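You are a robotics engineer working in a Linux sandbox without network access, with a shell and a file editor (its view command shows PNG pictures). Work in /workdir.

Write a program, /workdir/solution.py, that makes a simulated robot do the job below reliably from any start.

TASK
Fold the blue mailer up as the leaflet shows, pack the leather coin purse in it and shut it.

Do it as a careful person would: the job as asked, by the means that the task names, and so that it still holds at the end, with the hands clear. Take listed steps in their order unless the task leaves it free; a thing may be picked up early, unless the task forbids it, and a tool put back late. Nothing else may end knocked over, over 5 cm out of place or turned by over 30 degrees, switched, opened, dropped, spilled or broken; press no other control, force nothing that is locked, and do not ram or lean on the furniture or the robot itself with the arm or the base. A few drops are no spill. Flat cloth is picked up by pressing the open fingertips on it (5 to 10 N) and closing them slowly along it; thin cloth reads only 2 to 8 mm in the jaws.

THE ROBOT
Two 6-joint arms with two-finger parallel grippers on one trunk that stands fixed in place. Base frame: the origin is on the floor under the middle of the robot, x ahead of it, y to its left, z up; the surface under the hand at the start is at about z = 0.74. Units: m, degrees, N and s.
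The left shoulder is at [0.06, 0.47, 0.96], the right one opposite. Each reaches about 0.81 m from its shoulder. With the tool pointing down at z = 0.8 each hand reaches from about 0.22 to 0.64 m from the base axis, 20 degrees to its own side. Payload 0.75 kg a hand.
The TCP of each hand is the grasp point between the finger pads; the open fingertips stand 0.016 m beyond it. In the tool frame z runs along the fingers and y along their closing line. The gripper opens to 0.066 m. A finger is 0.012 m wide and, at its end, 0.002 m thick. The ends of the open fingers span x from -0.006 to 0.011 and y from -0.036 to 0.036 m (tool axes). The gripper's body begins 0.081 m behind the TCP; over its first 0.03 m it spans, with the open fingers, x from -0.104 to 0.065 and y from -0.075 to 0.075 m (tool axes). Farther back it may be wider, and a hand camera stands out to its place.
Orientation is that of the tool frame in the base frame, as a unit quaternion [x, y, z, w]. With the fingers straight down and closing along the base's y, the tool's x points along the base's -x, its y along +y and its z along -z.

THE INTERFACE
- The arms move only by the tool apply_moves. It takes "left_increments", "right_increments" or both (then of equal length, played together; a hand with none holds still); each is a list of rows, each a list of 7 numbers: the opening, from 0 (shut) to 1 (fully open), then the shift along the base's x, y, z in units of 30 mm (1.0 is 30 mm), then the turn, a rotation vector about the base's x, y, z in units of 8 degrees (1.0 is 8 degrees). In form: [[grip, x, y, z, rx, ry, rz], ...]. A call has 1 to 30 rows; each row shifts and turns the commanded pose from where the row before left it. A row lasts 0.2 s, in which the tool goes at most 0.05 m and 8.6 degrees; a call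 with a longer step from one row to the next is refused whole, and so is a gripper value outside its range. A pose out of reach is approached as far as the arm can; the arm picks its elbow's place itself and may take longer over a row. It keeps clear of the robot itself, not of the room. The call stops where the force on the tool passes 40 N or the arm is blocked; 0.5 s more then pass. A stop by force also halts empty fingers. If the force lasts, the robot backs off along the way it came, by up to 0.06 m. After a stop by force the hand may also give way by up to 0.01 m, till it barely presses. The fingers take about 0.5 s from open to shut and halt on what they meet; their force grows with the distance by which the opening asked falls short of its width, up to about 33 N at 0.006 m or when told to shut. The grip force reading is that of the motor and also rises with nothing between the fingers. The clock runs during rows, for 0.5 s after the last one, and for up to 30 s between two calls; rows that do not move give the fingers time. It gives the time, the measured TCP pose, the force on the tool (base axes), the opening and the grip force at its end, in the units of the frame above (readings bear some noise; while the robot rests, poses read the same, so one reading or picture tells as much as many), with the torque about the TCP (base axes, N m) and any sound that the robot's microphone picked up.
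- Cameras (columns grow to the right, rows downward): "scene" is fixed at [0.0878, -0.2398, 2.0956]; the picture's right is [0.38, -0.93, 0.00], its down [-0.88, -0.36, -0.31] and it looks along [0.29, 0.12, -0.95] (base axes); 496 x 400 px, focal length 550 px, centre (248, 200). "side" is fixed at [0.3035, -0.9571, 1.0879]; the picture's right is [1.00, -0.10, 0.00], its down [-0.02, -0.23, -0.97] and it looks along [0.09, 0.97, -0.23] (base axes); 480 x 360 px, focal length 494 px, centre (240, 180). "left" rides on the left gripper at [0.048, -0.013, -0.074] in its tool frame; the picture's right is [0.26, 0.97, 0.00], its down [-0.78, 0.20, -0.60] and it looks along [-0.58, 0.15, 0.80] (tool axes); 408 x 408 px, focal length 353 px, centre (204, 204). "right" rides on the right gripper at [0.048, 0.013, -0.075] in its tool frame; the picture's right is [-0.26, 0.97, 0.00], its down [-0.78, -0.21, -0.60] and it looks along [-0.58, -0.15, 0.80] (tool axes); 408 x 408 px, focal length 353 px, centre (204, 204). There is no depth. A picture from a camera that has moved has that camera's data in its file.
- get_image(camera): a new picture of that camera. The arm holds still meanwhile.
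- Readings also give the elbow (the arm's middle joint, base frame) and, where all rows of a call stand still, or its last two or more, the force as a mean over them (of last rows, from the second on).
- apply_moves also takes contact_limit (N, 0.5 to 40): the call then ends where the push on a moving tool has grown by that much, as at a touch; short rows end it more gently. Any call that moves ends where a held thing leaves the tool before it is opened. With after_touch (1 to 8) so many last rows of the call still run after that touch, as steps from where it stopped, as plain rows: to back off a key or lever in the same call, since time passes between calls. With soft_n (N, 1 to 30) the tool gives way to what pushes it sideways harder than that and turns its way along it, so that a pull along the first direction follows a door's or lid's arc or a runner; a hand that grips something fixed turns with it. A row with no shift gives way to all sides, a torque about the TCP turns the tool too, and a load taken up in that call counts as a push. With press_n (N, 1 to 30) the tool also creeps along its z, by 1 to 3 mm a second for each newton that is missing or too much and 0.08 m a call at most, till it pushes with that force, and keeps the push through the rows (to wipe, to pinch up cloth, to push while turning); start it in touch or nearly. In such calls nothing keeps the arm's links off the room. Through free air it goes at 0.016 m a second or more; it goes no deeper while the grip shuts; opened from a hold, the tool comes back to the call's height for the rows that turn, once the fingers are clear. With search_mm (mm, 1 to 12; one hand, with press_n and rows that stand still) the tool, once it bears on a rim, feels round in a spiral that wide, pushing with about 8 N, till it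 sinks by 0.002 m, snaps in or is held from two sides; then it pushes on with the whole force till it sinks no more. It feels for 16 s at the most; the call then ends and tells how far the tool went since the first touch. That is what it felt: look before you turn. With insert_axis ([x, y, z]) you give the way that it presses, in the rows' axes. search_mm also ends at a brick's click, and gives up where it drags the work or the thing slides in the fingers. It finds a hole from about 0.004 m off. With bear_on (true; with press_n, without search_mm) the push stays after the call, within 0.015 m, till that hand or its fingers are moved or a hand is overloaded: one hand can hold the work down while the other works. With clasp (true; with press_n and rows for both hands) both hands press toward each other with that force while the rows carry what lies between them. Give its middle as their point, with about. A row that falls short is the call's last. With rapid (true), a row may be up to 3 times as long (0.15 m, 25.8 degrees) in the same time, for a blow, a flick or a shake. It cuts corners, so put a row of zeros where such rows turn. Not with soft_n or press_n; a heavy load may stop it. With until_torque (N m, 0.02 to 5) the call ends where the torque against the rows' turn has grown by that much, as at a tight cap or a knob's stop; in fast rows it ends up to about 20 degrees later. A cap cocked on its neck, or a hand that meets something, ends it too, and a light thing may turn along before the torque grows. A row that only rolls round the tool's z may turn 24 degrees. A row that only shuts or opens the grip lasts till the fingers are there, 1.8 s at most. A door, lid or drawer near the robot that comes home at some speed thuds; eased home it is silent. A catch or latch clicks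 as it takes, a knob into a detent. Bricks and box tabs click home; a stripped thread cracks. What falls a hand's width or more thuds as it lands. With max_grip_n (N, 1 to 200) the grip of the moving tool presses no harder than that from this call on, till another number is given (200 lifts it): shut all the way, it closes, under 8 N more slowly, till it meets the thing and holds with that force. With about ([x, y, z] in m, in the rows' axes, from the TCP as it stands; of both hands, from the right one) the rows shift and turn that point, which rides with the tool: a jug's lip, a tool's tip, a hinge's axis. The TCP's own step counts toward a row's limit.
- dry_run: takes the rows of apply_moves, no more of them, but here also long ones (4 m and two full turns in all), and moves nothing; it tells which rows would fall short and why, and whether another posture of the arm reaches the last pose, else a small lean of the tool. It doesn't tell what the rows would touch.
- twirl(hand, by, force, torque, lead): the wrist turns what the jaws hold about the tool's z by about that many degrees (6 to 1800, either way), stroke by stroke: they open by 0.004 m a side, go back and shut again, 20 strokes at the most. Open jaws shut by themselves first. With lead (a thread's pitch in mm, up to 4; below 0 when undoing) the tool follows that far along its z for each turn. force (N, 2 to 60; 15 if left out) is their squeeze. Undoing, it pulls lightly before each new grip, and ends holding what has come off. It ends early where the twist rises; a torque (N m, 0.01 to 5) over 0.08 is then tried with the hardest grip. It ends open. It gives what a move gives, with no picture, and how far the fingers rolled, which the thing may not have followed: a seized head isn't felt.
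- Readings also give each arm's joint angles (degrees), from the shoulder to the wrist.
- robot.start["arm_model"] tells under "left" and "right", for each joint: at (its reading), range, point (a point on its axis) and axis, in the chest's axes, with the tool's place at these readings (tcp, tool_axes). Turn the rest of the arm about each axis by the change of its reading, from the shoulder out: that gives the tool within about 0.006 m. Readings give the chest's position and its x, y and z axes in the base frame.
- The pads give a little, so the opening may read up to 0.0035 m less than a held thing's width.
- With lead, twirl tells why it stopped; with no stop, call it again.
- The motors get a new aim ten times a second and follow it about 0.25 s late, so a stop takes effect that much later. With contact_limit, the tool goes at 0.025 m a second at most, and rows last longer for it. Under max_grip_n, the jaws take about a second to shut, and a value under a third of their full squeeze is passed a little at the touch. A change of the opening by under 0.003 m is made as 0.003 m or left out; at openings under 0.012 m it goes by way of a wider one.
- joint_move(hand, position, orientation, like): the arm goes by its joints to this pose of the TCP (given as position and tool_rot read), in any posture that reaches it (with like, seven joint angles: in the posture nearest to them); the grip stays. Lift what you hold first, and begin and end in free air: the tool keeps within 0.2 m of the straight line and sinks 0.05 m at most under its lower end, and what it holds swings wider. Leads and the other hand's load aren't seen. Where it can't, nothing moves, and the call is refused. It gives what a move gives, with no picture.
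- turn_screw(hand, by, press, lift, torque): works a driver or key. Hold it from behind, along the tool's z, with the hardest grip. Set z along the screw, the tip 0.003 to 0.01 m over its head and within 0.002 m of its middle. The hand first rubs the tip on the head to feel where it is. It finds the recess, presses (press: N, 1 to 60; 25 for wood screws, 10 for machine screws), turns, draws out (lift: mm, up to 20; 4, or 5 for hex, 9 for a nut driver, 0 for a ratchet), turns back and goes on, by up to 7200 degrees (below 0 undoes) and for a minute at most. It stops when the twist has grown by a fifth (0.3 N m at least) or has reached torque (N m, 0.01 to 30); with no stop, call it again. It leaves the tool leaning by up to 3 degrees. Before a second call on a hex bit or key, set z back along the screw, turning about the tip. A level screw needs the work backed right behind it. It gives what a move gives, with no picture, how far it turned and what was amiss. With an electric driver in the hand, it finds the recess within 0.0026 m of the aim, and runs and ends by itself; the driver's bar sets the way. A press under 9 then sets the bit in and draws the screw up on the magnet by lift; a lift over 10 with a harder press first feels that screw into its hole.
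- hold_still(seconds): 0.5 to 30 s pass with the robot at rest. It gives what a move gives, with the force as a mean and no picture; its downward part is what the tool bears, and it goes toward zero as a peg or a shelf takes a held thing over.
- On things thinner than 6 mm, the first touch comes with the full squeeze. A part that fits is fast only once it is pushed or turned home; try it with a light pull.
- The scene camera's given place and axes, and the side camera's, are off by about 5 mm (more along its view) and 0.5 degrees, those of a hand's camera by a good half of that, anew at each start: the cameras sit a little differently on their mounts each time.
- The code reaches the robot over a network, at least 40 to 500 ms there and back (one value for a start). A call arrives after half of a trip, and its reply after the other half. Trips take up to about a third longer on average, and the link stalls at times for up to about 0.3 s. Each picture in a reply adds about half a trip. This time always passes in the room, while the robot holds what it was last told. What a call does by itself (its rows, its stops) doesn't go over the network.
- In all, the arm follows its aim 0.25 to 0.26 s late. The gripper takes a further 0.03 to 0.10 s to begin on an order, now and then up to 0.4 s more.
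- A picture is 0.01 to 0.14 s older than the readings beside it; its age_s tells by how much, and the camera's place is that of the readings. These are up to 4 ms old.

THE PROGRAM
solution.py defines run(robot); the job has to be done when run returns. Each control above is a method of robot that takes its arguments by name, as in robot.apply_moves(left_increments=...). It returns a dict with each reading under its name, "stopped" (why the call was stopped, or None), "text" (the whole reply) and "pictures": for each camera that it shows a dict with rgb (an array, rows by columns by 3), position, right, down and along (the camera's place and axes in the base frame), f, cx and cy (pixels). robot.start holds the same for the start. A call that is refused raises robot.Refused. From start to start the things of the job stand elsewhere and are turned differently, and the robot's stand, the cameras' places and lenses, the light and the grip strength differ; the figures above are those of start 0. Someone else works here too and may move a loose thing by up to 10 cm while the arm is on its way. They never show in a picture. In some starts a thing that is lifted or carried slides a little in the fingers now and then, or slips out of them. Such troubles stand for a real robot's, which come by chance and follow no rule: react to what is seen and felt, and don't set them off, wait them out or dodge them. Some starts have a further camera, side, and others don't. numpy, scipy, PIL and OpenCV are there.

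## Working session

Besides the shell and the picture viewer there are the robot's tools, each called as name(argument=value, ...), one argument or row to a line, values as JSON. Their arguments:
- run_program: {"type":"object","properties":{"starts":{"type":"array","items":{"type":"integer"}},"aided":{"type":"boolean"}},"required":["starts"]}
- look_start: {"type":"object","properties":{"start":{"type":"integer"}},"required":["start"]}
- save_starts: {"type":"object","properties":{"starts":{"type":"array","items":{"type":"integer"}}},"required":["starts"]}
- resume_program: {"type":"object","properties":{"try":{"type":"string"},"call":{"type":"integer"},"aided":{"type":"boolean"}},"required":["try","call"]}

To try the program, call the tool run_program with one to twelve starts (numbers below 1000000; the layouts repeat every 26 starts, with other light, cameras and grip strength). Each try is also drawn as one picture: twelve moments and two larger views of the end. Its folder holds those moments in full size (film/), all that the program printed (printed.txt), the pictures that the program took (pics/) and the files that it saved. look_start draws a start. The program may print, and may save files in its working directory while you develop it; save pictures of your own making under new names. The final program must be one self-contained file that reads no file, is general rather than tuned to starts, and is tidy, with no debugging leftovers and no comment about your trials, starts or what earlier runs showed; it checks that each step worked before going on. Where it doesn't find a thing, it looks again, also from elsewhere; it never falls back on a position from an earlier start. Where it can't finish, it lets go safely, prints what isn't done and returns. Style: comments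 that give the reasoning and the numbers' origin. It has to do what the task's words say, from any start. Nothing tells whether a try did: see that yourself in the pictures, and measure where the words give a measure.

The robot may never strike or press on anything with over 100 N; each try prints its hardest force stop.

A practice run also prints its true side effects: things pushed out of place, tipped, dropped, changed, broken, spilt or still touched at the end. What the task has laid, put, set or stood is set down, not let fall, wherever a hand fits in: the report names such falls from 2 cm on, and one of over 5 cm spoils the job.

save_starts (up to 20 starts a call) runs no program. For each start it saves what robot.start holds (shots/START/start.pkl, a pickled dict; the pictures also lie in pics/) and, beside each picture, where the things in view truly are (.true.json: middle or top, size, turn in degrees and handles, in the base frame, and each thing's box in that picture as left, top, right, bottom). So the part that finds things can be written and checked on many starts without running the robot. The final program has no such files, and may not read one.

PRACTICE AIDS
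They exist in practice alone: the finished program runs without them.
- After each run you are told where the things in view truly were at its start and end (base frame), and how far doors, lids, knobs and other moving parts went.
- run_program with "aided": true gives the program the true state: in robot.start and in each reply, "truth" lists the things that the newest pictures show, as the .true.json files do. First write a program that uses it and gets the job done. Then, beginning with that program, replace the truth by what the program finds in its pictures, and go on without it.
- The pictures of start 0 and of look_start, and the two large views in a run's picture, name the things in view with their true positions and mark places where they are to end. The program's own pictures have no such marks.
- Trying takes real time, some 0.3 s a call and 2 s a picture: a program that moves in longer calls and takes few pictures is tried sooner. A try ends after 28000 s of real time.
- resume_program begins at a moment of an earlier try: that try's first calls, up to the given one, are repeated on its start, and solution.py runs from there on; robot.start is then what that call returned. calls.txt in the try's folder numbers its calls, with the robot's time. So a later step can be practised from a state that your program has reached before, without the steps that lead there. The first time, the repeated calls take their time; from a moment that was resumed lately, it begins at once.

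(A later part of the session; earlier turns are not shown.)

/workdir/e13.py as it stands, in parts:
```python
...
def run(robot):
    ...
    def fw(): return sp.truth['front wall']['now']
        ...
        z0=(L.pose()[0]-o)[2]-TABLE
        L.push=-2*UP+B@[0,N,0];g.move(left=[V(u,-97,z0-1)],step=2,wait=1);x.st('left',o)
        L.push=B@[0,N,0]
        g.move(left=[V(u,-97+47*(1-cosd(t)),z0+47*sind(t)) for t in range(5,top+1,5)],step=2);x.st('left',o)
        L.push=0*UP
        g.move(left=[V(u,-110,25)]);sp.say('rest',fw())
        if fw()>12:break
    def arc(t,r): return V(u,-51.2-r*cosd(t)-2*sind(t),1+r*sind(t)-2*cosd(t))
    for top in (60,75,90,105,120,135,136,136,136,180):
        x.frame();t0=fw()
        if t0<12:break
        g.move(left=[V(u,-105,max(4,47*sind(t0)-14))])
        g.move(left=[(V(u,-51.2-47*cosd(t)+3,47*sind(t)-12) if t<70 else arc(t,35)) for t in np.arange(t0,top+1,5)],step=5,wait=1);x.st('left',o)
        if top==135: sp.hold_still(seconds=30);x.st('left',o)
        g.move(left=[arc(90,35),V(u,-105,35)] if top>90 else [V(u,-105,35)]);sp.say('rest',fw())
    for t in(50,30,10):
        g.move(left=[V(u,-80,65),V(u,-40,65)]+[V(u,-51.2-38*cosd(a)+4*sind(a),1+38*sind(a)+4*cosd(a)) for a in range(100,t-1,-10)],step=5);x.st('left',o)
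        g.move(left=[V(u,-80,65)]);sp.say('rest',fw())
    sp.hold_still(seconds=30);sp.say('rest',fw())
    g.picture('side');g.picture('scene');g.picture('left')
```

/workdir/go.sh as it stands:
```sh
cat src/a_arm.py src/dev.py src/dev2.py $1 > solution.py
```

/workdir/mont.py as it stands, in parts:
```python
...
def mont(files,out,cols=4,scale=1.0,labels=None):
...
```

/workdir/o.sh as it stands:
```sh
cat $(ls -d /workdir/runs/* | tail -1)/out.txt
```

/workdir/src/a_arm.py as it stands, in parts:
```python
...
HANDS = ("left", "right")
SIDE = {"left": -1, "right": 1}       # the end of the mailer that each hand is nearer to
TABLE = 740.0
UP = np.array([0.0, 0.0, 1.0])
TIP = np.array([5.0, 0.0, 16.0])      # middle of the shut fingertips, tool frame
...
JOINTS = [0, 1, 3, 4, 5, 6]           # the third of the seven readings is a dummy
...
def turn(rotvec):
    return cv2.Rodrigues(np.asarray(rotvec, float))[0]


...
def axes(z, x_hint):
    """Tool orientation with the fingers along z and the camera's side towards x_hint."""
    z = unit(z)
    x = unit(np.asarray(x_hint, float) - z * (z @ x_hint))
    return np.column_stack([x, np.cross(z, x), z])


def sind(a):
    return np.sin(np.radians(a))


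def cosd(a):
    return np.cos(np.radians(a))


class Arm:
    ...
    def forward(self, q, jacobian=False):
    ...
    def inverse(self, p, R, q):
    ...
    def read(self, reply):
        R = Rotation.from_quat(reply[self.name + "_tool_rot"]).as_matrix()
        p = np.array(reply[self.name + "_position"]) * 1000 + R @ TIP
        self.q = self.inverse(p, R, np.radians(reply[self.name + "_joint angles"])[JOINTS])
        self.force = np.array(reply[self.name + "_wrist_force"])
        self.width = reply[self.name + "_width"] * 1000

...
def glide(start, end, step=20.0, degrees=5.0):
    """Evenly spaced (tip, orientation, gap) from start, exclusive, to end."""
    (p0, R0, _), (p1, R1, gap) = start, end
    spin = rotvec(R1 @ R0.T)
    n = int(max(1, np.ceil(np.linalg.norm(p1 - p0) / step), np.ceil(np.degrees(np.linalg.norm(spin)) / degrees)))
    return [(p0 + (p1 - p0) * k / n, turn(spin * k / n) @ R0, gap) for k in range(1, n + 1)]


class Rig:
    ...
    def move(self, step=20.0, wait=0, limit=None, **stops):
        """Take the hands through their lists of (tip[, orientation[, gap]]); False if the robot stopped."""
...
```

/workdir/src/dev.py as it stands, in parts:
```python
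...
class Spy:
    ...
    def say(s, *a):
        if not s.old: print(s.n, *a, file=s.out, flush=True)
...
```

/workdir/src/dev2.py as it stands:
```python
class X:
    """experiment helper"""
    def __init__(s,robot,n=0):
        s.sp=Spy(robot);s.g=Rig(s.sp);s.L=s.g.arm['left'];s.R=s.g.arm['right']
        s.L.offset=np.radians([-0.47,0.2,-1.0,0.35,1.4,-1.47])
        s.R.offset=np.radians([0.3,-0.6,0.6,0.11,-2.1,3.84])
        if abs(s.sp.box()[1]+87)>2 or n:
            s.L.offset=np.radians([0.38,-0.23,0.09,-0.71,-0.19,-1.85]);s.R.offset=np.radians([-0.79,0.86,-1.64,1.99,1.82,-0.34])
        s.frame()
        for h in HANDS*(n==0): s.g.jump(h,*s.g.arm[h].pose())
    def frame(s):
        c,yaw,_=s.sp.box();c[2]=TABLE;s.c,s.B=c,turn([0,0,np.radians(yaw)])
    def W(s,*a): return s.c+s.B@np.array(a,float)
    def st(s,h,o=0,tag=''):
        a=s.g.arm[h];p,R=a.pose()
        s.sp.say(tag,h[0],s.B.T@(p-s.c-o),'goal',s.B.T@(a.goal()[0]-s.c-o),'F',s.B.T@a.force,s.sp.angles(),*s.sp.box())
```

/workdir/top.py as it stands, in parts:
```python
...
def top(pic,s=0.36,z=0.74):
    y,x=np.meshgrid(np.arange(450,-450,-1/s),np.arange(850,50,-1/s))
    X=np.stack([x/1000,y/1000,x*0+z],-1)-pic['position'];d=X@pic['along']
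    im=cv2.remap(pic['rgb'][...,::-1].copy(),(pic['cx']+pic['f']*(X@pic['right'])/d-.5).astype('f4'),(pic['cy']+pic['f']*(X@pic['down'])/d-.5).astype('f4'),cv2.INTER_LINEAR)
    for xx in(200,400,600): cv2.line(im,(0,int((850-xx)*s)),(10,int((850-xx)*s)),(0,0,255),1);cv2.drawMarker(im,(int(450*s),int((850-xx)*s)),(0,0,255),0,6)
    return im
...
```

look_start(
  start=20,
)

```text
time_s: 0.0
left_position: [0.385, 0.162, 0.9848]
left_tool_rot: [0.001, 1.0, 0.005, -0.004]
left_wrist_force: [0.7, -0.1, 0.2]
left_moment: [0.0, 0.0, 0.0]
left_width: 0.0659
left_grasp_force: 0.0
left_joint angles: [43.5, 18.9, 0.0, 78.7, 0.0, 83.2, 43.3]
left_elbow: [0.171, 0.3641, 1.2241]
right_position: [0.3169, -0.1575, 1.0607]
right_tool_rot: [-0.001, 1.0, -0.004, -0.002]
right_wrist_force: [-0.7, 0.0, 0.2]
right_moment: [-0.01, -0.01, -0.03]
right_width: 0.0659
right_grasp_force: 0.0
right_joint angles: [50.6, 9.3, 0.0, 78.1, -0.1, 93.2, 50.5]
right_elbow: [0.1281, -0.387, 1.2469]
chest position: [-0.0, -0.0001, 0.96]
chest axes: [[1.0, 0.0004, 0.0], [-0.0004, 1.0, 0.0], [0.0, 0.0, 1.0]]
pictures: runs/026_start20/pics/000_scene.png, runs/026_start20/pics/000_right.png, runs/026_start20/pics/000_left.png, runs/026_start20/pics/000_side.png
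```

```bash
cd /workdir && cat mont.py; python3 -c "
import cv2,numpy as np
a=[cv2.imread(f'runs/026_start20/pics/000_{n}.png') for n in ('scene','side','left','right')]
print([x.shape for x in a])
H=max(x.shape[0] for x in a)
W=max(x.shape[1] for x in a)
a=[cv2.copyMakeBorder(x,0,H-x.shape[0],0,W-x.shape[1],0) for x in a]
cv2.imwrite('v/a.png',np.vstack([np.hstack(a[:2]),np.hstack(a[2:])]))
"; cat shots/20/pics/000_scene.true.json | head -c 3000
```

```text
import sys,cv2,numpy as np
def mont(files,out,cols=4,scale=1.0,labels=None):
    ims=[cv2.imread(f) if isinstance(f,str) else f for f in files]
    ims=[cv2.resize(i,None,fx=scale,fy=scale,interpolation=cv2.INTER_CUBIC if scale>1 else cv2.INTER_AREA) for i in ims if i is not None]
    h=max(i.shape[0] for i in ims);w=max(i.shape[1] for i in ims)
    rows=(len(ims)+cols-1)//cols
    M=np.zeros((rows*h,cols*w,3),np.uint8)
    for k,i in enumerate(ims):
        r,c=divmod(k,cols);M[r*h:r*h+i.shape[0],c*w:c*w+i.shape[1]]=i
        if labels: cv2.putText(M,str(labels[k]),(c*w+4,r*h+16),0,0.5,(0,255,255),1)
    cv2.imwrite(out,M)
if __name__=='__main__':
    import os
    mont(sys.argv[4:],sys.argv[1],int(sys.argv[2]),float(sys.argv[3]),[os.path.basename(f)[:-4] for f in sys.argv[4:]])
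[(400, 496, 3), (360, 480, 3), (408, 408, 3), (408, 408, 3)]
{"time_s": 0.0, "things": [{"name": "blue mailer", "centre": [0.383, 0.064, 0.741], "size": [0.174, 0.102, 0.002], "yaw": -94.0, "tilt": 0, "foot_top_z": [0.74, 0.742], "box": [177, 168, 268, 247]}, {"name": "leather coin purse", "centre": [0.456, -0.198, 0.752], "size": [0.104, 0.05, 0.024], "yaw": 50.0, "tilt": 0, "foot_top_z": [0.74, 0.764], "box": [324, 206, 355, 248]}, {"name": "blue mailer inside", "top": [0.387, 0.063, 0.742], "size": [0.132, 0.076], "yaw": -94.0}, {"name": "blue mailer left outer wall", "centre": [0.391, 0.174, 0.741], "moves": "turns", "axis": [1.0, -0.08, 0.0], "pivot": [0.39, 0.15, 0.741], "now": -0.0, "shut_open": [90.0, 0.0], "box": [159, 165, 202, 206]}, {"name": "blue mailer left wall top", "centre": [0.393, 0.201, 0.741], "moves": "turns", "axis": [1.0, -0.08, 0.0], "pivot": [0.393, 0.198, 0.741], "now": -0.0, "shut_open": [90.0, 0.0], "box": [158, 175, 172, 194]}, {"name": "blue mailer left inner wall", "centre": [0.395, 0.226, 0.741], "handles": [[0.397, 0.242, 0.741]], "moves": "turns", "axis": [1.0, -0.08, 0.0], "pivot": [0.394, 0.203, 0.741], "now": 0.0, "shut_open": [90.0, 0.0], "box": [142, 151, 179, 193]}, {"name": "blue mailer left front ear", "centre": [0.318, 0.175, 0.741], "handles": [[0.323, 0.192, 0.741]], "moves": "turns", "axis": [1.0, -0.08, 0.0], "pivot": [0.314, 0.153, 0.741], "now": -0.0, "shut_open": [90.0, 0.0], "box": [154, 198, 177, 224]}, {"name": "blue mailer left back ear", "centre": [0.464, 0.164, 0.741], "handles": [[0.462, 0.181, 0.741]], "moves": "turns", "axis": [1.0, -0.08, 0.0], "pivot": [0.465, 0.142, 0.741], "now": 0.0, "shut_open": [90.0, 0.0], "box": [198, 148, 214, 168]}, {"name": "blue mailer front wall", "centre": [0.309, 0.069, 0.741], "moves":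 "turns", "axis": [0.08, 1.0, 0.0], "pivot": [0.332, 0.067, 0.741], "now": 0.0, "shut_open": [90.0, 0.0], "box": [166, 207, 242, 265]}, {"name": "blue mailer back wall", "centre": [0.458, 0.058, 0.741], "moves": "turns", "axis": [-0.08, -1.0, 0.0], "pivot": [0.434, 0.06, 0.741], "now": -0.0, "shut_open": [90.0, 0.0], "box": [203, 152, 278, 207]}, {"name": "blue mailer left lid wing", "centre": [0.54, 0.146, 0.741], "handles": [[0.552, 0.159, 0.741]], "moves": "turns", "axis": [1.0, -0.08, 0.0], "pivot": [0.536, 0.129, 0.741], "now": 0.0, "shut_open": [90.0, 0.0], "box": [213, 116, 238, 152]}, {"name": "blue mailer lid", "centre": [0.531, 0.052, 0.741], "moves": "turns", "axis": [-0.08, -1.0, 0.0], "pivot": [0.481, 0.056, 0.741], "now": -0.0, "shut_open": [90.0, 0.0], "box": [217, 118, 298, 188]}, {"name": "blue mailer right outer wall", "centre": [0.375, -0.047, 0.741], "moves": "turns", "axis": [-1.0, 0.08, 0.0], "pivot": [0.376, -0.023, 0.741], "now": -0.0, "shut_open": [90.0, 0.0], "box": [244, 208, 287, 259]}, {"name": "blue mailer right front ear", "centre": [0.302, -0.037, 0.741], "handles": [[0.304, -0.054, 0.741]], "moves": "turns", "axis": [-1.0, 0.08, 0.0], "pivot": [0.301, -0.015, 0.741], "now": -0.0, "shut_open": [90.0, 0
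```

View /workdir/v/a.png

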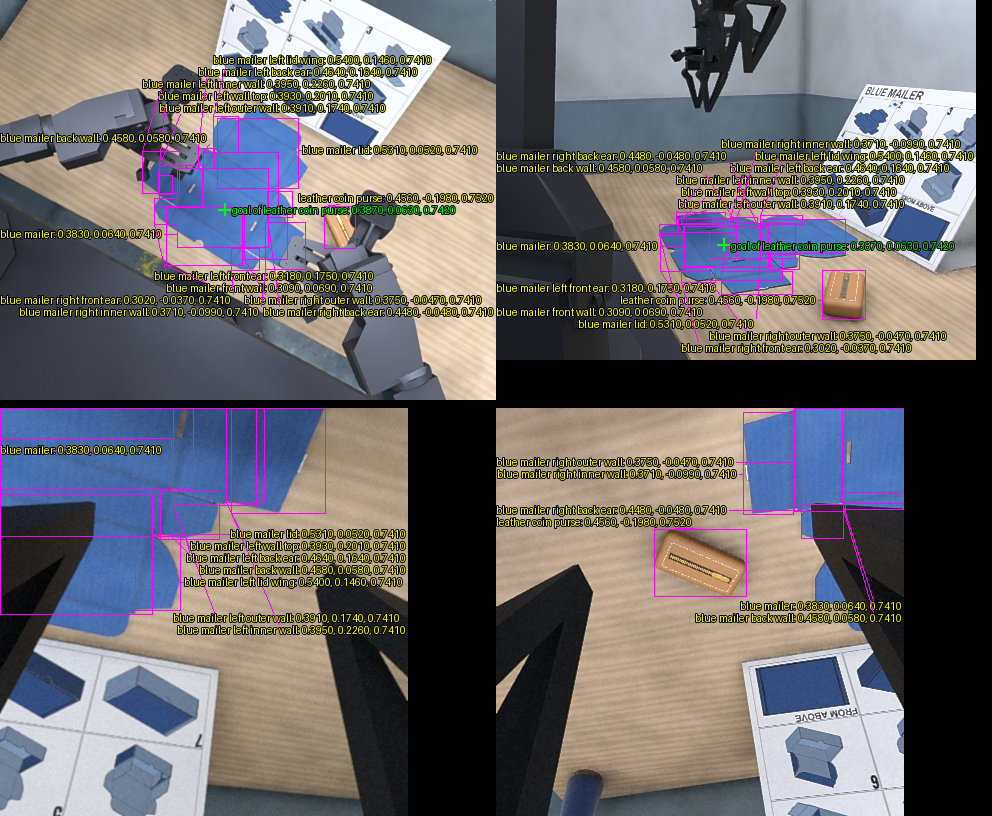

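```bash
cd /workdir && cat runs/025_start20/out.txt | tail -22; python3 - <<'E'
s=open('e13.py').read()
s=s.replace("for top in (60,75,90,105,120,135,136,136,136,180):","for top in (60,75,90,105,120,135):")
s=s.replace("if top==135: sp.hold_still(seconds=30);x.st('left',o)","if top==135:\n            for k in range(10): sp.hold_still(seconds=30);x.st('left',o)")
i=s.index("    for t in(50,30,10):")
s=s[:i]+"""    for t in(60,40,20,5):
        g.move(left=[V(u,-80,65),V(u,-30,65)]+[V(u,-51.2-30*cosd(a)+9*sind(a),1+30*sind(a)+9*cosd(a)) for a in range(100,t-1,-10)],step=5);x.st('left',o)
        g.move(left=[V(u,-30,45)]);sp.say('rest',fw())
"""
open('e14.py','w').write(s)
E
sh go.sh e14.py
```

```text
52  l [-29.3 -29.1  27.2] goal [-30.  -27.5  26.8] F [-10.  -14.3   4.3] FW=132 [387.  62. 741.] -97.0 0
53  l [-29.3 -29.1  27.2] goal [-30.  -27.5  26.8] F [-10.  -14.3   4.3] FW=136 [387.  62. 741.] -97.0 0
54 rest 80.6
56  l [-28.8 -30.1  27.6] goal [-30.  -27.6  26.9] F [ -9.5 -13.1   4.7] FW=130 [387.  62. 741.] -97.0 0
57 rest 80.6
59  l [-28.6 -29.6  27.4] goal [-30.  -27.6  26.9] F [ -8.  -12.7   4.1] FW=131 [387.  62. 741.] -97.0 0
60 rest 80.6
62  l [-29.3 -29.   27.4] goal [-30.  -27.6  26.9] F [ -8.7 -13.3   4.6] FW=132 [387.  62. 741.] -97.0 0
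63 rest 80.6
66  l [-28.8 -17.   12.6] goal [-30.  -16.2   2.6] F [-15.1 -19.8  20.6] FW=162 LFE=-78 RFE=-78 [387.  62. 741.] -97.0 0
67 rest 89.8
69  l [-28.2 -56.4  45.8] goal [-30.  -72.6  32.7] F [ 7.8 19.6 -1.5] FW=80 LFE=-36 RFE=-37 [386.  63. 741.] -97.0 0
70 rest 82.8
71  l [-28.8 -58.8  44.9] goal [-30.  -82.1  23.5] F [-1.6 17.9 21.3] FW=80 LFE=-32 RFE=-33 [383.  64. 741.] -96.0 0
72 rest 83.3
74  l [-26.9 -59.6  42. ] goal [-30.  -87.9  11.5] F [-3.5 16.4 31.9] FW=78 LFE=-28 RFE=-29 [381.  65. 741.] -96.0 0
75 rest 78.6
76 rest 78.7
```

resume_program(
  try="024_start20",
  call=52,
  aided=true,
)

```text
start 20: the program ran to its end; ended at 457 s after 23 calls; force stops 0; side effects: pk mailer is still touched; picture: runs/027_start20/film.png
truly, at the start (base frame, m): blue mailer middle [0.383, 0.064, 0.741], turned -94.0 degrees; leather coin purse middle [0.456, -0.198, 0.752], turned 50.0 degrees; blue mailer inside top [0.387, 0.063, 0.742], turned -94.0 degrees; blue mailer left outer wall middle [0.391, 0.174, 0.741], turned to -0.0 degrees (shut 90.0, open 0.0); blue mailer left wall top middle [0.393, 0.201, 0.741], turned to -0.0 degrees (shut 90.0, open 0.0); blue mailer left inner wall middle [0.395, 0.226, 0.741], turned to 0.0 degrees (shut 90.0, open 0.0); blue mailer left front ear middle [0.318, 0.175, 0.741], turned to -0.0 degrees (shut 90.0, open 0.0); blue mailer left back ear middle [0.464, 0.164, 0.741], turned to 0.0 degrees (shut 90.0, open 0.0); blue mailer front wall middle [0.309, 0.069, 0.741], turned to 0.0 degrees (shut 90.0, open 0.0); blue mailer back wall middle [0.458, 0.058, 0.741], turned to -0.0 degrees (shut 90.0, open 0.0); blue mailer left lid wing middle [0.54, 0.146, 0.741], turned to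 0.0 degrees (shut 90.0, open 0.0); blue mailer lid middle [0.531, 0.052, 0.741], turned to -0.0 degrees (shut 90.0, open 0.0); blue mailer right outer wall middle [0.375, -0.047, 0.741], turned to -0.0 degrees (shut 90.0, open 0.0); blue mailer right front ear middle [0.302, -0.037, 0.741], turned to -0.0 degrees (shut 90.0, open 0.0); blue mailer right back ear middle [0.448, -0.048, 0.741], turned to 0.0 degrees (shut 90.0, open 0.0); blue mailer right inner wall middle [0.371, -0.099, 0.741], turned to 0.0 degrees (shut 90.0, open 0.0)
truly, at the end (base frame, m): blue mailer middle [0.387, 0.062, 0.741], turned -97.0 degrees; leather coin purse middle [0.456, -0.198, 0.752], turned 50.0 degrees; blue mailer inside top [0.391, 0.061, 0.742], turned -97.0 degrees; blue mailer right outer wall middle [0.374, -0.049, 0.741], turned to 0.0 degrees (shut 90.0, open 0.0); blue mailer back wall middle [0.462, 0.052, 0.741], turned to 0.0 degrees (shut 90.0, open 0.0); blue mailer front wall middle [0.324, 0.069, 0.761], turned to 58.7 degrees (shut 90.0, open 0.0); blue mailer right back ear middle [0.447, -0.053, 0.741], turned to 0.0 degrees (shut 90.0, open 0.0); blue mailer right wall top middle [0.37, -0.075, 0.741], turned to -0.0 degrees (shut 90.0, open 0.0); blue mailer right front ear middle [0.311, -0.036, 0.76], turned to -1.4 degrees (shut 90.0, open 0.0); blue mailer left outer wall middle [0.401, 0.172, 0.741], turned to 0.0 degrees (shut 90.0, open 0.0); blue mailer left front ear middle [0.338, 0.175, 0.76], turned to -1.4 degrees (shut 90.0, open 0.0); blue mailer right inner wall middle [0.367, -0.101, 0.741], turned to -0.0 degrees (shut 90.0, open 0.0); blue mailer left back ear middle [0.473, 0.158, 0.741], turned to 0.0 degrees (shut 90.0, open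 0.0); blue mailer left wall top middle [0.404, 0.198, 0.741], turned to -0.0 degrees (shut 90.0, open 0.0); blue mailer lid middle [0.535, 0.043, 0.741], turned to -0.0 degrees (shut 90.0, open 0.0); blue mailer right lid wing middle [0.525, -0.05, 0.741], turned to 0.0 degrees (shut 90.0, open 0.0)
truly, parts that move: blue mailer left outer wall turns from 90 (shut) to 0 (open) degrees: -0 at the start, -0 to -0 on the way, 0 at the end; blue mailer left wall top turns from 90 (shut) to 0 (open) degrees: -0 at the start, -0 to -0 on the way, -0 at the end; blue mailer left inner wall turns from 90 (shut) to 0 (open) degrees: 0 at the start, 0 to 0 on the way, 0 at the end; blue mailer left front ear turns from 90 (shut) to 0 (open) degrees: -0 at the start, -1.4 to -0 on the way, -1.4 at the end; blue mailer left back ear turns from 90 (shut) to 0 (open) degrees: 0 at the start, 0 to 0 on the way, 0 at the end; blue mailer front wall turns from 90 (shut) to 0 (open) degrees: 0 at the start, 0 to 136.2 on the way, 58.7 at the end; blue mailer back wall turns from 90 (shut) to 0 (open) degrees: -0 at the start, -0 to -0 on the way, 0 at the end; blue mailer left lid wing turns from 90 (shut) to 0 (open) degrees: 0 at the start, 0 to 0 on the way, 0 at the end
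```

```bash
cd /workdir && sh o.sh
```

```text
52  l [-29.3 -29.1  27.2] goal [-30.  -27.5  26.8] F [-10.  -14.3   4.3] FW=132 [387.  62. 741.] -97.0 0
53  l [-29.3 -29.1  27.2] goal [-30.  -27.5  26.8] F [-10.  -14.3   4.3] FW=136 [387.  62. 741.] -97.0 0
54  l [-29.3 -29.1  27.2] goal [-30.  -27.5  26.8] F [-10.  -14.3   4.3] FW=136 RFE=-1 [387.  62. 741.] -97.0 0
55  l [-29.3 -29.1  27.2] goal [-30.  -27.5  26.8] F [-10.  -14.3   4.3] FW=136 RFE=-2 [387.  62. 741.] -97.0 0
56  l [-29.3 -29.1  27.2] goal [-30.  -27.5  26.8] F [-10.  -14.3   4.3] FW=136 RFE=-2 [387.  62. 741.] -97.0 0
57  l [-29.3 -29.1  27.2] goal [-30.  -27.5  26.8] F [-10.  -14.3   4.3] FW=136 RFE=-2 [387.  62. 741.] -97.0 0
58  l [-29.3 -29.1  27.2] goal [-30.  -27.5  26.8] F [-10.  -14.3   4.3] FW=136 RFE=-2 [387.  62. 741.] -97.0 0
59  l [-29.3 -29.1  27.2] goal [-30.  -27.5  26.8] F [-10.  -14.3   4.3] FW=136 RFE=-2 [387.  62. 741.] -97.0 0
60  l [-29.3 -29.1  27.2] goal [-30.  -27.5  26.8] F [-10.  -14.3   4.3] FW=136 RFE=-2 [387.  62. 741.] -97.0 0
61  l [-29.3 -29.1  27.2] goal [-30.  -27.5  26.8] F [-10.  -14.3   4.3] FW=136 RFE=-2 [387.  62. 741.] -97.0 0
62  l [-29.3 -29.1  27.2] goal [-30.  -27.5  26.8] F [-10.  -14.3   4.3] FW=136 RFE=-2 [387.  62. 741.] -97.0 0
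63 rest 81.1
65  l [-26.6 -54.9  36.9] goal [-30.  -58.4  31.5] F [ 9.6 11.9 -4.4] FW=73 RFE=-1 [387.  62. 741.] -97.0 0
66 rest 73.0
68  l [-25.7 -63.6  32.3] goal [-30.  -68.4  27.2] F [ 9.3 11.4 -5. ] FW=61 RFE=-1 [387.  62. 741.] -97.0 0
69 rest 65.2
71  l [-26.  -73.9  24.4] goal [-30.  -76.3  19.7] F [0.8 4.1 5.1] FW=40 RFE=-1 [387.  62. 741.] -97.0 0
72 rest 63.9
74  l [-27.2 -75.6  20.5] goal [-30.  -79.2  15.1] F [2.4 4.  5.5] FW=33 RFE=-1 [387.  62. 741.] -97.0 0
75 rest 58.7
```

```bash
cd /workdir; cat tr.py top.py; python3 - <<'E'
import json,glob,numpy as np
for s in range(26):
    T={}
    for f in glob.glob(f'shots/{s}/pics/*.true.json'):
        for t in json.load(open(f))['things']: T[t['name']]=t
    b=T['blue mailer'];p=T.get('leather coin purse');l=T.get('mailer leaflet')
    print(s,b['centre'][:2],b['yaw'],'| purse',p and (p['centre'][:2],p['yaw']),'| leaf',l and {k:l[k] for k in l if k in('centre','top','size','yaw','tilt')}, [n for n in T if 'mailer' not in n and 'purse' not in n])
E
```

```text
import json,glob,pickle,numpy as np
def truth(i):
    T={}
    for f in glob.glob(f'shots/{i}/pics/*.true.json'):
        for t in json.load(open(f))['things']: T[t['name']]=t
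    return T
if __name__=='__main__':
  for i in range(26):
    T=truth(i); d=pickle.load(open(f'shots/{i}/start.pkl','rb'))
    m=T['blue mailer'];p=T.get('leather coin purse',{})
    print(i,m['centre'],m['size'],m['yaw'],'|',p.get('centre'),p.get('size'),p.get('yaw'),'|',T['blue mailer inside']['size'],d['chest position'],list(d['pictures']),d['arm_model']['left']['point'][1],len(T))
  names=set()
  for i in range(26): names|=set(truth(i))
  print(names)
import pickle,numpy as np,cv2
from mont import mont
def top(pic,s=0.36,z=0.74):
    y,x=np.meshgrid(np.arange(450,-450,-1/s),np.arange(850,50,-1/s))
    X=np.stack([x/1000,y/1000,x*0+z],-1)-pic['position'];d=X@pic['along']
    im=cv2.remap(pic['rgb'][...,::-1].copy(),(pic['cx']+pic['f']*(X@pic['right'])/d-.5).astype('f4'),(pic['cy']+pic['f']*(X@pic['down'])/d-.5).astype('f4'),cv2.INTER_LINEAR)
    for xx in(200,400,600): cv2.line(im,(0,int((850-xx)*s)),(10,int((850-xx)*s)),(0,0,255),1);cv2.drawMarker(im,(int(450*s),int((850-xx)*s)),(0,0,255),0,6)
    return im
if __name__=='__main__':
    mont([top(pickle.load(open(f'shots/{i}/start.pkl','rb'))['pictures']['scene'],0.3) for i in range(26)],'v/a.png',6,1,list(map(str,range(26))))
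0 [0.323, -0.042] -115.0 | purse ([0.514, -0.305], 37.0) | leaf None []
1 [0.356, 0.167] -78.0 | purse ([0.426, -0.078], -35.0) | leaf None []
2 [0.253, 0.078] -114.0 | purse ([0.406, -0.181], -93.0) | leaf None []
3 [0.441, 0.15] -82.0 | purse ([0.605, -0.085], -3.0) | leaf None []
4 [0.264, 0.137] -106.0 | purse ([0.351, -0.083], 165.0) | leaf None []
5 [0.28, -0.02] -99.0 | purse ([0.401, -0.249], 108.0) | leaf None []
6 [0.267, 0.173] -74.0 | purse ([0.417, -0.061], 106.0) | leaf None []
7 [0.302, 0.035] -106.0 | purse ([0.328, -0.228], -138.0) | leaf None []
8 [0.266, 0.067] -118.0 | purse ([0.379, -0.189], 18.0) | leaf {'centre': [0.638, -0.001, 0.873], 'size': [0.42, 0.193, 0.265], 'yaw': -79.0, 'tilt': 0} []
9 [0.394, 0.106] -79.0 | purse ([0.502, -0.195], -26.0) | leaf None []
10 [0.329, 0.111] -99.0 | purse ([0.419, -0.232], 66.0) | leaf None []
11 [0.384, 0.115] -116.0 | purse ([0.515, -0.164], 33.0) | leaf None []
12 [0.422, 0.101] -62.0 | purse ([0.433, -0.148], -172.0) | leaf None []
13 [0.418, 0.1] -73.0 | purse ([0.492, -0.118], 21.0) | leaf None []
14 [0.391, 0.17] -100.0 | purse ([0.518, -0.207], 94.0) | leaf None []
15 [0.32, -0.02] -35.0 | purse ([0.449, -0.276], 31.0) | leaf None []
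16 [0.262, 0.115] -86.0 | purse ([0.414, -0.101], -91.0) | leaf None []
17 [0.351, 0.014] -87.0 | purse ([0.529, -0.206], -82.0) | leaf None []
18 [0.368, 0.188] -119.0 | purse ([0.51, -0.087], -119.0) | leaf None []
19 [0.339, 0.137] -112.0 | purse ([0.385, -0.12], 37.0) | leaf None []
20 [0.383, 0.064] -94.0 | purse ([0.456, -0.198], 50.0) | leaf None []
21 [0.407, 0.065] -110.0 | purse ([0.43, -0.26], -58.0) | leaf None []
22 [0.364, 0.147] -110.0 | purse ([0.52, -0.135], 56.0) | leaf None []
23 [0.348, 0.063] -48.0 | purse ([0.449, -0.341], 106.0) | leaf None []
24 [0.294, 0.042] -118.0 | purse ([0.389, -0.223], 115.0) | leaf None []
25 [0.414, 0.159] -134.0 | purse ([0.464, -0.171], 128.0) | leaf None []
```

```bash
cd /workdir && python3 -c "
from top import *
mont([top(pickle.load(open(f'shots/{i}/start.pkl','rb'))['pictures']['scene'],0.3) for i in range(26)],'v/a.png',7,1,list(map(str,range(26))))"
```

```text
(no output)
```

View /workdir/v/a.png

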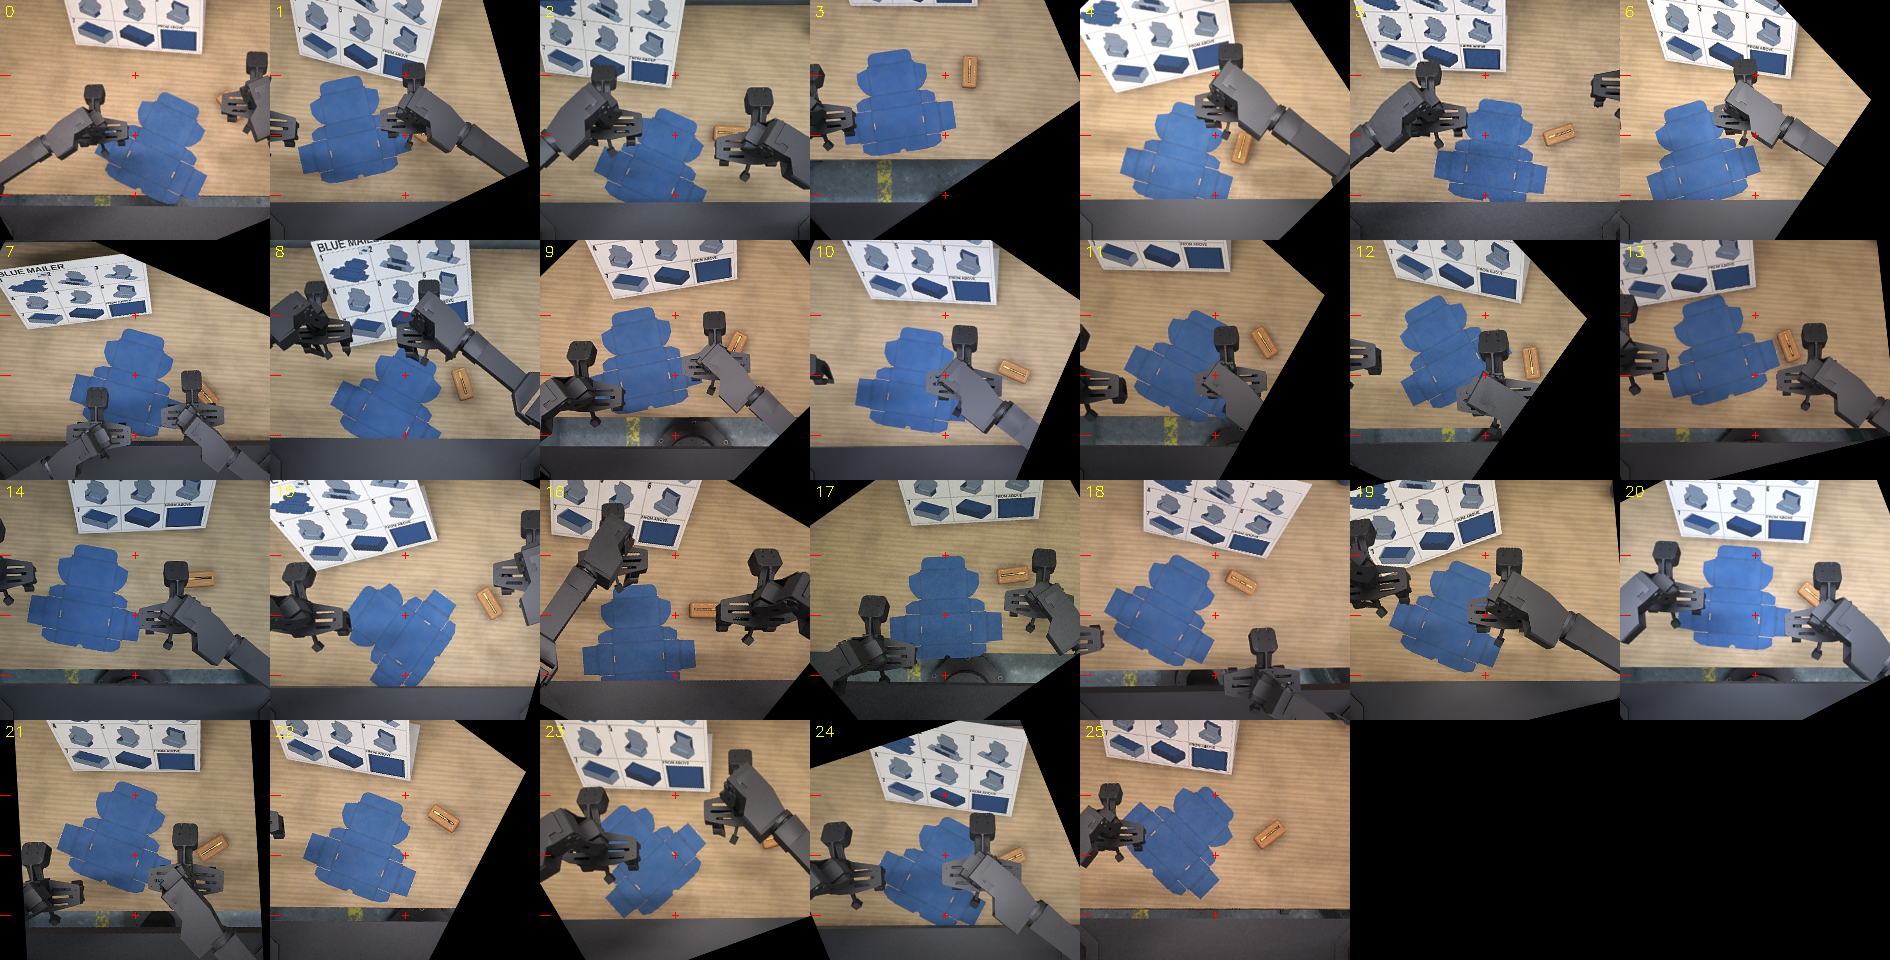

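```bash
cd /workdir && cat > src/b_model.py <<'E'


# ---------------------------------------------------------------- the mailer
# Coordinates on the flat blank: u runs to the right along the base, v from its middle towards the
# lid. The outlines were measured in the hand cameras' pictures; the card is 2 mm thick.
def mirrored(half):
    return half + [(-u, v) for u, v in half[::-1] if u]


def make_panels():
    """name: (parent, a point of the crease, direction away from the crease, outline)."""
    panels = {
        "base": (None, (0, 0), (0, 0), mirrored([(87, -51.2), (87, 51.2)])),
        "front": ("base", (0, -51.2), (0, -1), mirrored([(0, -88), (7.4, -91.2), (10.5, -98.6), (84.2, -98.6), (84.2, -51.2)])),
        "back": ("base", (0, 51.2), (0, 1), mirrored([(84.2, 51.2), (84.2, 98.6)])),
        "lid": ("back", (0, 98.6), (0, 1), mirrored([(77.1, 98.6), (77.1, 198.4)])),
        "tuck": ("lid", (0, 198.4), (0, 1), mirrored([(72, 198.4), (72, 219), (70.3, 227), (66, 234), (59, 238.7), (51, 240.3)])),
    }
    ear = [(84.2, 54.2), (126, 54.2), (130, 58), (130, 81), (105, 95.4), (84.2, 96.7)]
    wing = [(77.1, 101.3), (88, 106), (96, 113.3), (106.4, 127.8), (114.8, 143.5), (114.8, 180), (77.1, 192.5)]
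    for hand, s in SIDE.items():
        for name, parent, u0, outline in (
                ("front ear", "front", 84.2, [(u, -v) for u, v in ear]),
                ("back ear", "back", 84.2, ear),
                ("wing", "lid", 77.1, wing),
                ("outer", "base", 87, [(87, -52.2), (134.6, -52.2), (134.6, 52.2), (87, 52.2)]),
                ("top", hand + " outer", 134.6, [(134.6, -48.7), (140.2, -48.7), (140.2, 48.7), (134.6, 48.7)]),
                ("inner", hand + " top", 140.2, [(140.2, -48.4), (185.5, -45.5), (185.5, 45.5), (140.2, 48.4)])):
            panels[hand + " " + name] = (parent, (s * u0, 0), (s, 0), [(s * u, v) for u, v in outline])
    return panels


PANELS = make_panels()


class Mailer:
    """Where the mailer lies and how far each crease is folded (degrees, 0 is flat)."""

    def __init__(self, x, y, yaw):
        self.x, self.y, self.yaw = x, y, yaw
        self.fold = dict.fromkeys(list(PANELS)[1:], 0.0)

    def frame(self, panel="base", folds=None):
        """(R, t) that take a panel's flat coordinates, height from its mid-plane, into the room."""
        parent, crease, away, _ = PANELS[panel]
        if parent is None:
            return turn(UP * np.radians(self.yaw)), np.array([self.x, self.y, TABLE + 1])
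        R, t = self.frame(parent, folds)
        angle = (folds or {}).get(panel, self.fold[panel])
        hinge, crease = turn(np.radians(angle) * np.array([away[1], -away[0], 0.0])), np.array([*crease, 0.0])
        return R @ hinge, t + R @ (crease - hinge @ crease)

    def at(self, u, v, height, panel="base", folds=None):
        R, t = self.frame(panel, folds)
        return t + R @ (u, v, height)
E
cat > des.py <<'E'
"""design-time clearance and reach"""
import pickle
exec(open('src/a_arm.py').read());exec(open('src/b_model.py').read())
from scipy.spatial import ConvexHull
np.set_printoptions(suppress=True,linewidth=200,precision=0)
ST=pickle.load(open('shots/20/start.pkl','rb'))
ARM={h:Arm(ST,h) for h in HANDS}
def box(x0,x1,y0,y1,z0,z1): return np.array([(x,y,z) for x in(x0,x1) for y in(y0,y1) for z in(z0,z1)],float)
def parts(gap,hand='left'):
    P={};g=gap/2
    for s in(1,-1):
        P['f+' if s>0 else 'f-']=np.array([(0,g,16),(10,g,16),(0,g+2,16),(10,g+2,16),(-28,g+5,-50),(20,g+4,-29),(-28,g+33,-50),(20,g+23,-29),(-25,g+5,-70),(20,g+5,-70),(-25,g+42,-70),(20,g+42,-70)],float)*(1,s,1)
    P['rail']=box(-30,25,-75,75,-111,-70);P['d405']=box(-104,-25,-23,23,-135,-81);P['cam']=box(25,65,-28,28,-111,-66);P['body']=box(-45,45,-35,35,-200,-111)
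    return {k:v-TIP for k,v in P.items()}
_E={}
def eqs(gap):
    gap=round(gap)
    if gap not in _E: _E[gap]={k:(ConvexHull(v).equations,v) for k,v in parts(gap).items()}
    return _E[gap]
def grid(poly,d=3):
    poly=np.array(poly,'f4');lo,hi=poly.min(0),poly.max(0)
    G=[(u,v) for u in np.arange(lo[0],hi[0],2*d) for v in np.arange(lo[1],hi[1],2*d) if cv2.pointPolygonTest(poly,(float(u),float(v)),False)>0]
    for a,b in zip(poly,np.roll(poly,-1,0)): G+=list(np.linspace(a,b,int(np.linalg.norm(b-a)/1.5)+2))
    return np.c_[np.array(G),np.zeros(len(G))]
GRID={n:grid(p[3]) for n,p in PANELS.items()}
def cloud(m,folds=None):
    o={}
    for n in PANELS:
        R,t=m.frame(n,folds);o[n]=GRID[n]@R.T+t
    return o
def clear(C,p,R,gap,skip=()):
    """[(clearance, part, panel, point in tool frame from tip)]"""
    out=[]
    for n,X in C.items():
        if n in skip: continue
        Y=(X-p)@R
        for k,(E,V) in eqs(gap).items():
            d=(Y@E[:,:3].T+E[:,3]).max(1);i=d.argmin();out.append((d[i]-1,k,n,Y[i]))
    for k,(E,V) in eqs(gap).items():
        W=V@R.T+p
        if k[0]=='f': W=W[4:]
        out.append((W[:,2].min()-TABLE,k,'table',0))
        if k[0]!='f': out.append((np.maximum(W[:,0]-180,W[:,2]-960).min(),k,'plate',0))
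    return sorted(out,key=lambda o:o[0])
def joints(h,p,R):
    a=ARM[h];w=p-200*R[:,2];sh=a.points[1];az=np.arctan2(w[1]-sh[1],w[0]-sh[0])
    q0=np.radians(ST[h+'_joint angles'])[JOINTS];p0,R0=a.forward(q0);q=q0
    for x in glide((p0,R0,0),(p,R,0),40,15): q=a.inverse(x[0],x[1],q)
    return np.degrees(q),np.linalg.norm(w-sh),np.linalg.norm(a.forward(q)[0]-p)
def rep(tag,m,h,p,R,gap=0,folds=None,skip=(),n=3):
    c=clear(cloud(m,folds),p,R,gap,skip);q,w,e=joints(h,p,R)
    seen=set();c=[x for x in c if (x[2],x[1][0]) not in seen and not seen.add((x[2],x[1][0]))]
    print(tag,'q',q[3:],'w%.0f'%w,'MISS' if e>1 else '',' '.join(f"{k}/{pn}:{d:.0f}"+(f"@{-y[2]:.0f}" if d<3 and pn not in('table','plate') else '') for d,k,pn,y in c[:n]))
def hh(p1,R1,g1,p2,R2,g2):
    best=1e9
    for (pa,Ra,ga,pb,Rb,gb) in((p1,R1,g1,p2,R2,g2),(p2,R2,g2,p1,R1,g1)):
        for k,(E,V) in eqs(ga).items():
            V=np.vstack([V]+[(V[:,None]*t+V[None]*(1-t)).reshape(-1,3) for t in(.25,.5)])
            Y=(V@Ra.T+pa-pb)@Rb
            for k2,(E2,V2) in eqs(gb).items(): best=min(best,(Y@E2[:,:3].T+E2[:,3]).max(1).min())
    return best
def tilt(m,s,lean,az,roll=0):
    """hand leans by lean towards azimuth az (0 own side, 90 robot); roll 0: camera on the low side"""
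    d=np.array([s*cosd(az),-sind(az),0]);z=-sind(lean)*d-cosd(lean)*UP;x=cosd(lean)*d-sind(lean)*UP
    return m.frame()[0]@axes(z,x)@turn([0,0,np.radians(s*roll)])
E
cat > d1.py <<'E'
from des import *
for x in(255,340,380):
  m=Mailer(x,0,-90);m.fold['left wing']=20
  for lean,az,roll in((55,0,0),(50,20,0),(45,0,90),(45,20,90),(45,-20,90)):
    rep(f'x{x} hold {lean},{az},{roll}',m,'right',m.at(68,-20,1),tilt(m,1,lean,az,roll),folds={'back':133},skip=('base',),n=4)
E
python3 d1.py
```

```text
x255 hold 55,0,0 q [ 136.   46. -170.] w313  rail/plate:-20 f-/right wing:-9@66 cam/right inner:-2@83 cam/table:-0
x255 hold 50,20,0 q [ -7. -38.   2.] w299  rail/plate:-53 body/plate:-43 cam/plate:-18 f-/right wing:-9@70
x255 hold 45,0,90 q [128.  32. -69.] w323  f+/right wing:-14@64 rail/right wing:-9@94 cam/plate:-5 cam/right wing:3
x255 hold 45,20,90 q [171.  30. -87.] w307  body/plate:-43 cam/plate:-39 rail/right wing:-16@101 rail/plate:-13
x255 hold 45,-20,90 q [ 91.  39. -54.] w358  f+/right wing:-15@69 f-/right back ear:-6@62 f+/lid:-3@46 cam/right wing:-1@87
x340 hold 55,0,0 q [ 116.   43. -157.] w367  f-/right wing:-9@66 cam/right inner:-2@83 cam/table:-0 rail/right wing:2@83
x340 hold 50,20,0 q [ 152.   32. -168.] w343  f-/right wing:-9@70 rail/right wing:-3@88 d405/right wing:-2@98 f-/right outer:2@12
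x340 hold 45,0,90 q [103.  32. -52.] w376  f+/right wing:-14@64 rail/right wing:-9@94 cam/right wing:3 f+/lid:4
x340 hold 45,20,90 q [146.  25. -72.] w351  rail/right wing:-16@101 f+/right wing:-12@71 rail/lid:0@85 f-/right outer:3
x340 hold 45,-20,90 q [ 74.  44. -41.] w416  f+/right wing:-15@69 f-/right back ear:-6@62 f+/lid:-3@46 cam/right wing:-1@87
x380 hold 55,0,0 q [ 107.   43. -150.] w397  f-/right wing:-9@66 cam/right inner:-2@83 cam/table:-0 rail/right wing:2@83
x380 hold 50,20,0 q [ 141.   30. -161.] w369  f-/right wing:-9@70 rail/right wing:-3@88 d405/right wing:-2@98 f-/right outer:2@12
x380 hold 45,0,90 q [ 92.  33. -43.] w405  f+/right wing:-14@64 rail/right wing:-9@94 cam/right wing:3 f+/lid:4
x380 hold 45,20,90 q [132.  23. -62.] w376  rail/right wing:-16@101 f+/right wing:-12@71 rail/lid:0@85 f-/right outer:3
x380 hold 45,-20,90 q [ 67.  48. -36.] w447  f+/right wing:-15@69 f-/right back ear:-6@62 f+/lid:-3@46 cam/right wing:-1@87
```

```bash
cd /workdir && cat >> des.py <<'E'
def search(tag,m,h,p,gap=0,folds=None,skip=(),leans=range(0,91,10),azs=range(-60,151,15),rolls=(0,90,180,-90),n=6,other=None,cap=25):
    s=SIDE[h];C=cloud(m,folds);C={k:v[::2] for k,v in C.items()};out=[]
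    for l in leans:
        for az in azs:
            for r in rolls:
                R=tilt(m,s,l,az,r);c=clear(C,p,R,gap,skip);out.append((min(cap,c[0][0]),l,az,r,c[0][1:3]))
    out.sort(key=lambda o:-o[0]);k=0;print(tag)
    for d,l,az,r,w in out:
        R=tilt(m,s,l,az,r);q,wd,e=joints(h,p,R)
        if e>1 or wd>585 or abs(q[4])<18: continue
        o=hh(p,R,gap,*other) if other else 99
        if o<5: continue
        print('   ',l,az,r,'clear %.0f'%d,w,'q',q[3:],'w%.0f'%wd,'hh%.0f'%o if other else '');k+=1
        if k>=n:break
E
cat > d1.py <<'E'
from des import *
m=Mailer(380,0,-90);m.fold.update({'left wing':20,'back':80,'front':80})
for e in(0,60,120,168):
    f={'left back ear':e}
    search(f'back ear {e}',m,'left',m.at(-118,78,-5,'left back ear',f),folds=f,skip=('left back ear',),leans=range(20,71,10),n=5)
E
time python3 d1.py
```

```text
back ear 0
    50 15 90 clear 18 ('f-', 'left outer') q [101.  34. -47.] w403 
    50 15 -90 clear 18 ('f+', 'left outer') q [-76. -34. -49.] w403 
    50 30 90 clear 18 ('f-', 'left outer') q [132.  27. -63.] w381 
    50 30 -90 clear 18 ('f+', 'left outer') q [-225.   27.  115.] w381 
    50 -45 90 clear 18 ('f-', 'left outer') q [ 46.  85. -34.] w550 
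back ear 60
    50 45 0 clear 22 ('cam', 'left front ear') q [-177.   23.  178.] w357 
    50 30 -90 clear 22 ('f+', 'left outer') q [-215.   26.  109.] w363 
    40 90 180 clear 22 ('f-', 'back') q [-66.  38. -66.] w428 
    50 30 90 clear 22 ('f-', 'left outer') q [142.  26. -69.] w363 
    50 15 90 clear 21 ('f-', 'left outer') q [109.  33. -52.] w383 
back ear 120
    30 105 180 clear 20 ('cam', 'lid') q [-38.  52. -80.] w492 
    40 90 180 clear 20 ('rail', 'front') q [-61.  41. -70.] w454 
    40 90 90 clear 19 ('f+', 'front') q [-61.  41. 199.] w454 
    40 90 -90 clear 19 ('f-', 'front') q [-59.  42.  18.] w454 
    30 90 180 clear 18 ('cam', 'left wing') q [-42.  41. -90.] w468 
back ear 168
    40 90 0 clear 6 ('f+', 'back') q [-56.  43. 102.] w481 
    30 105 180 clear 6 ('f+', 'back') q [-36.  55. -84.] w518 
    30 90 180 clear 6 ('f+', 'back') q [-39.  43. -94.] w495 
    40 105 180 clear 6 ('f+', 'back') q [-49.  56. -72.] w512 
    40 90 180 clear 6 ('f+', 'back') q [-58.  42. -75.] w481 
real	0m5.452s
user	0m5.582s
sys	0m0.065s
```

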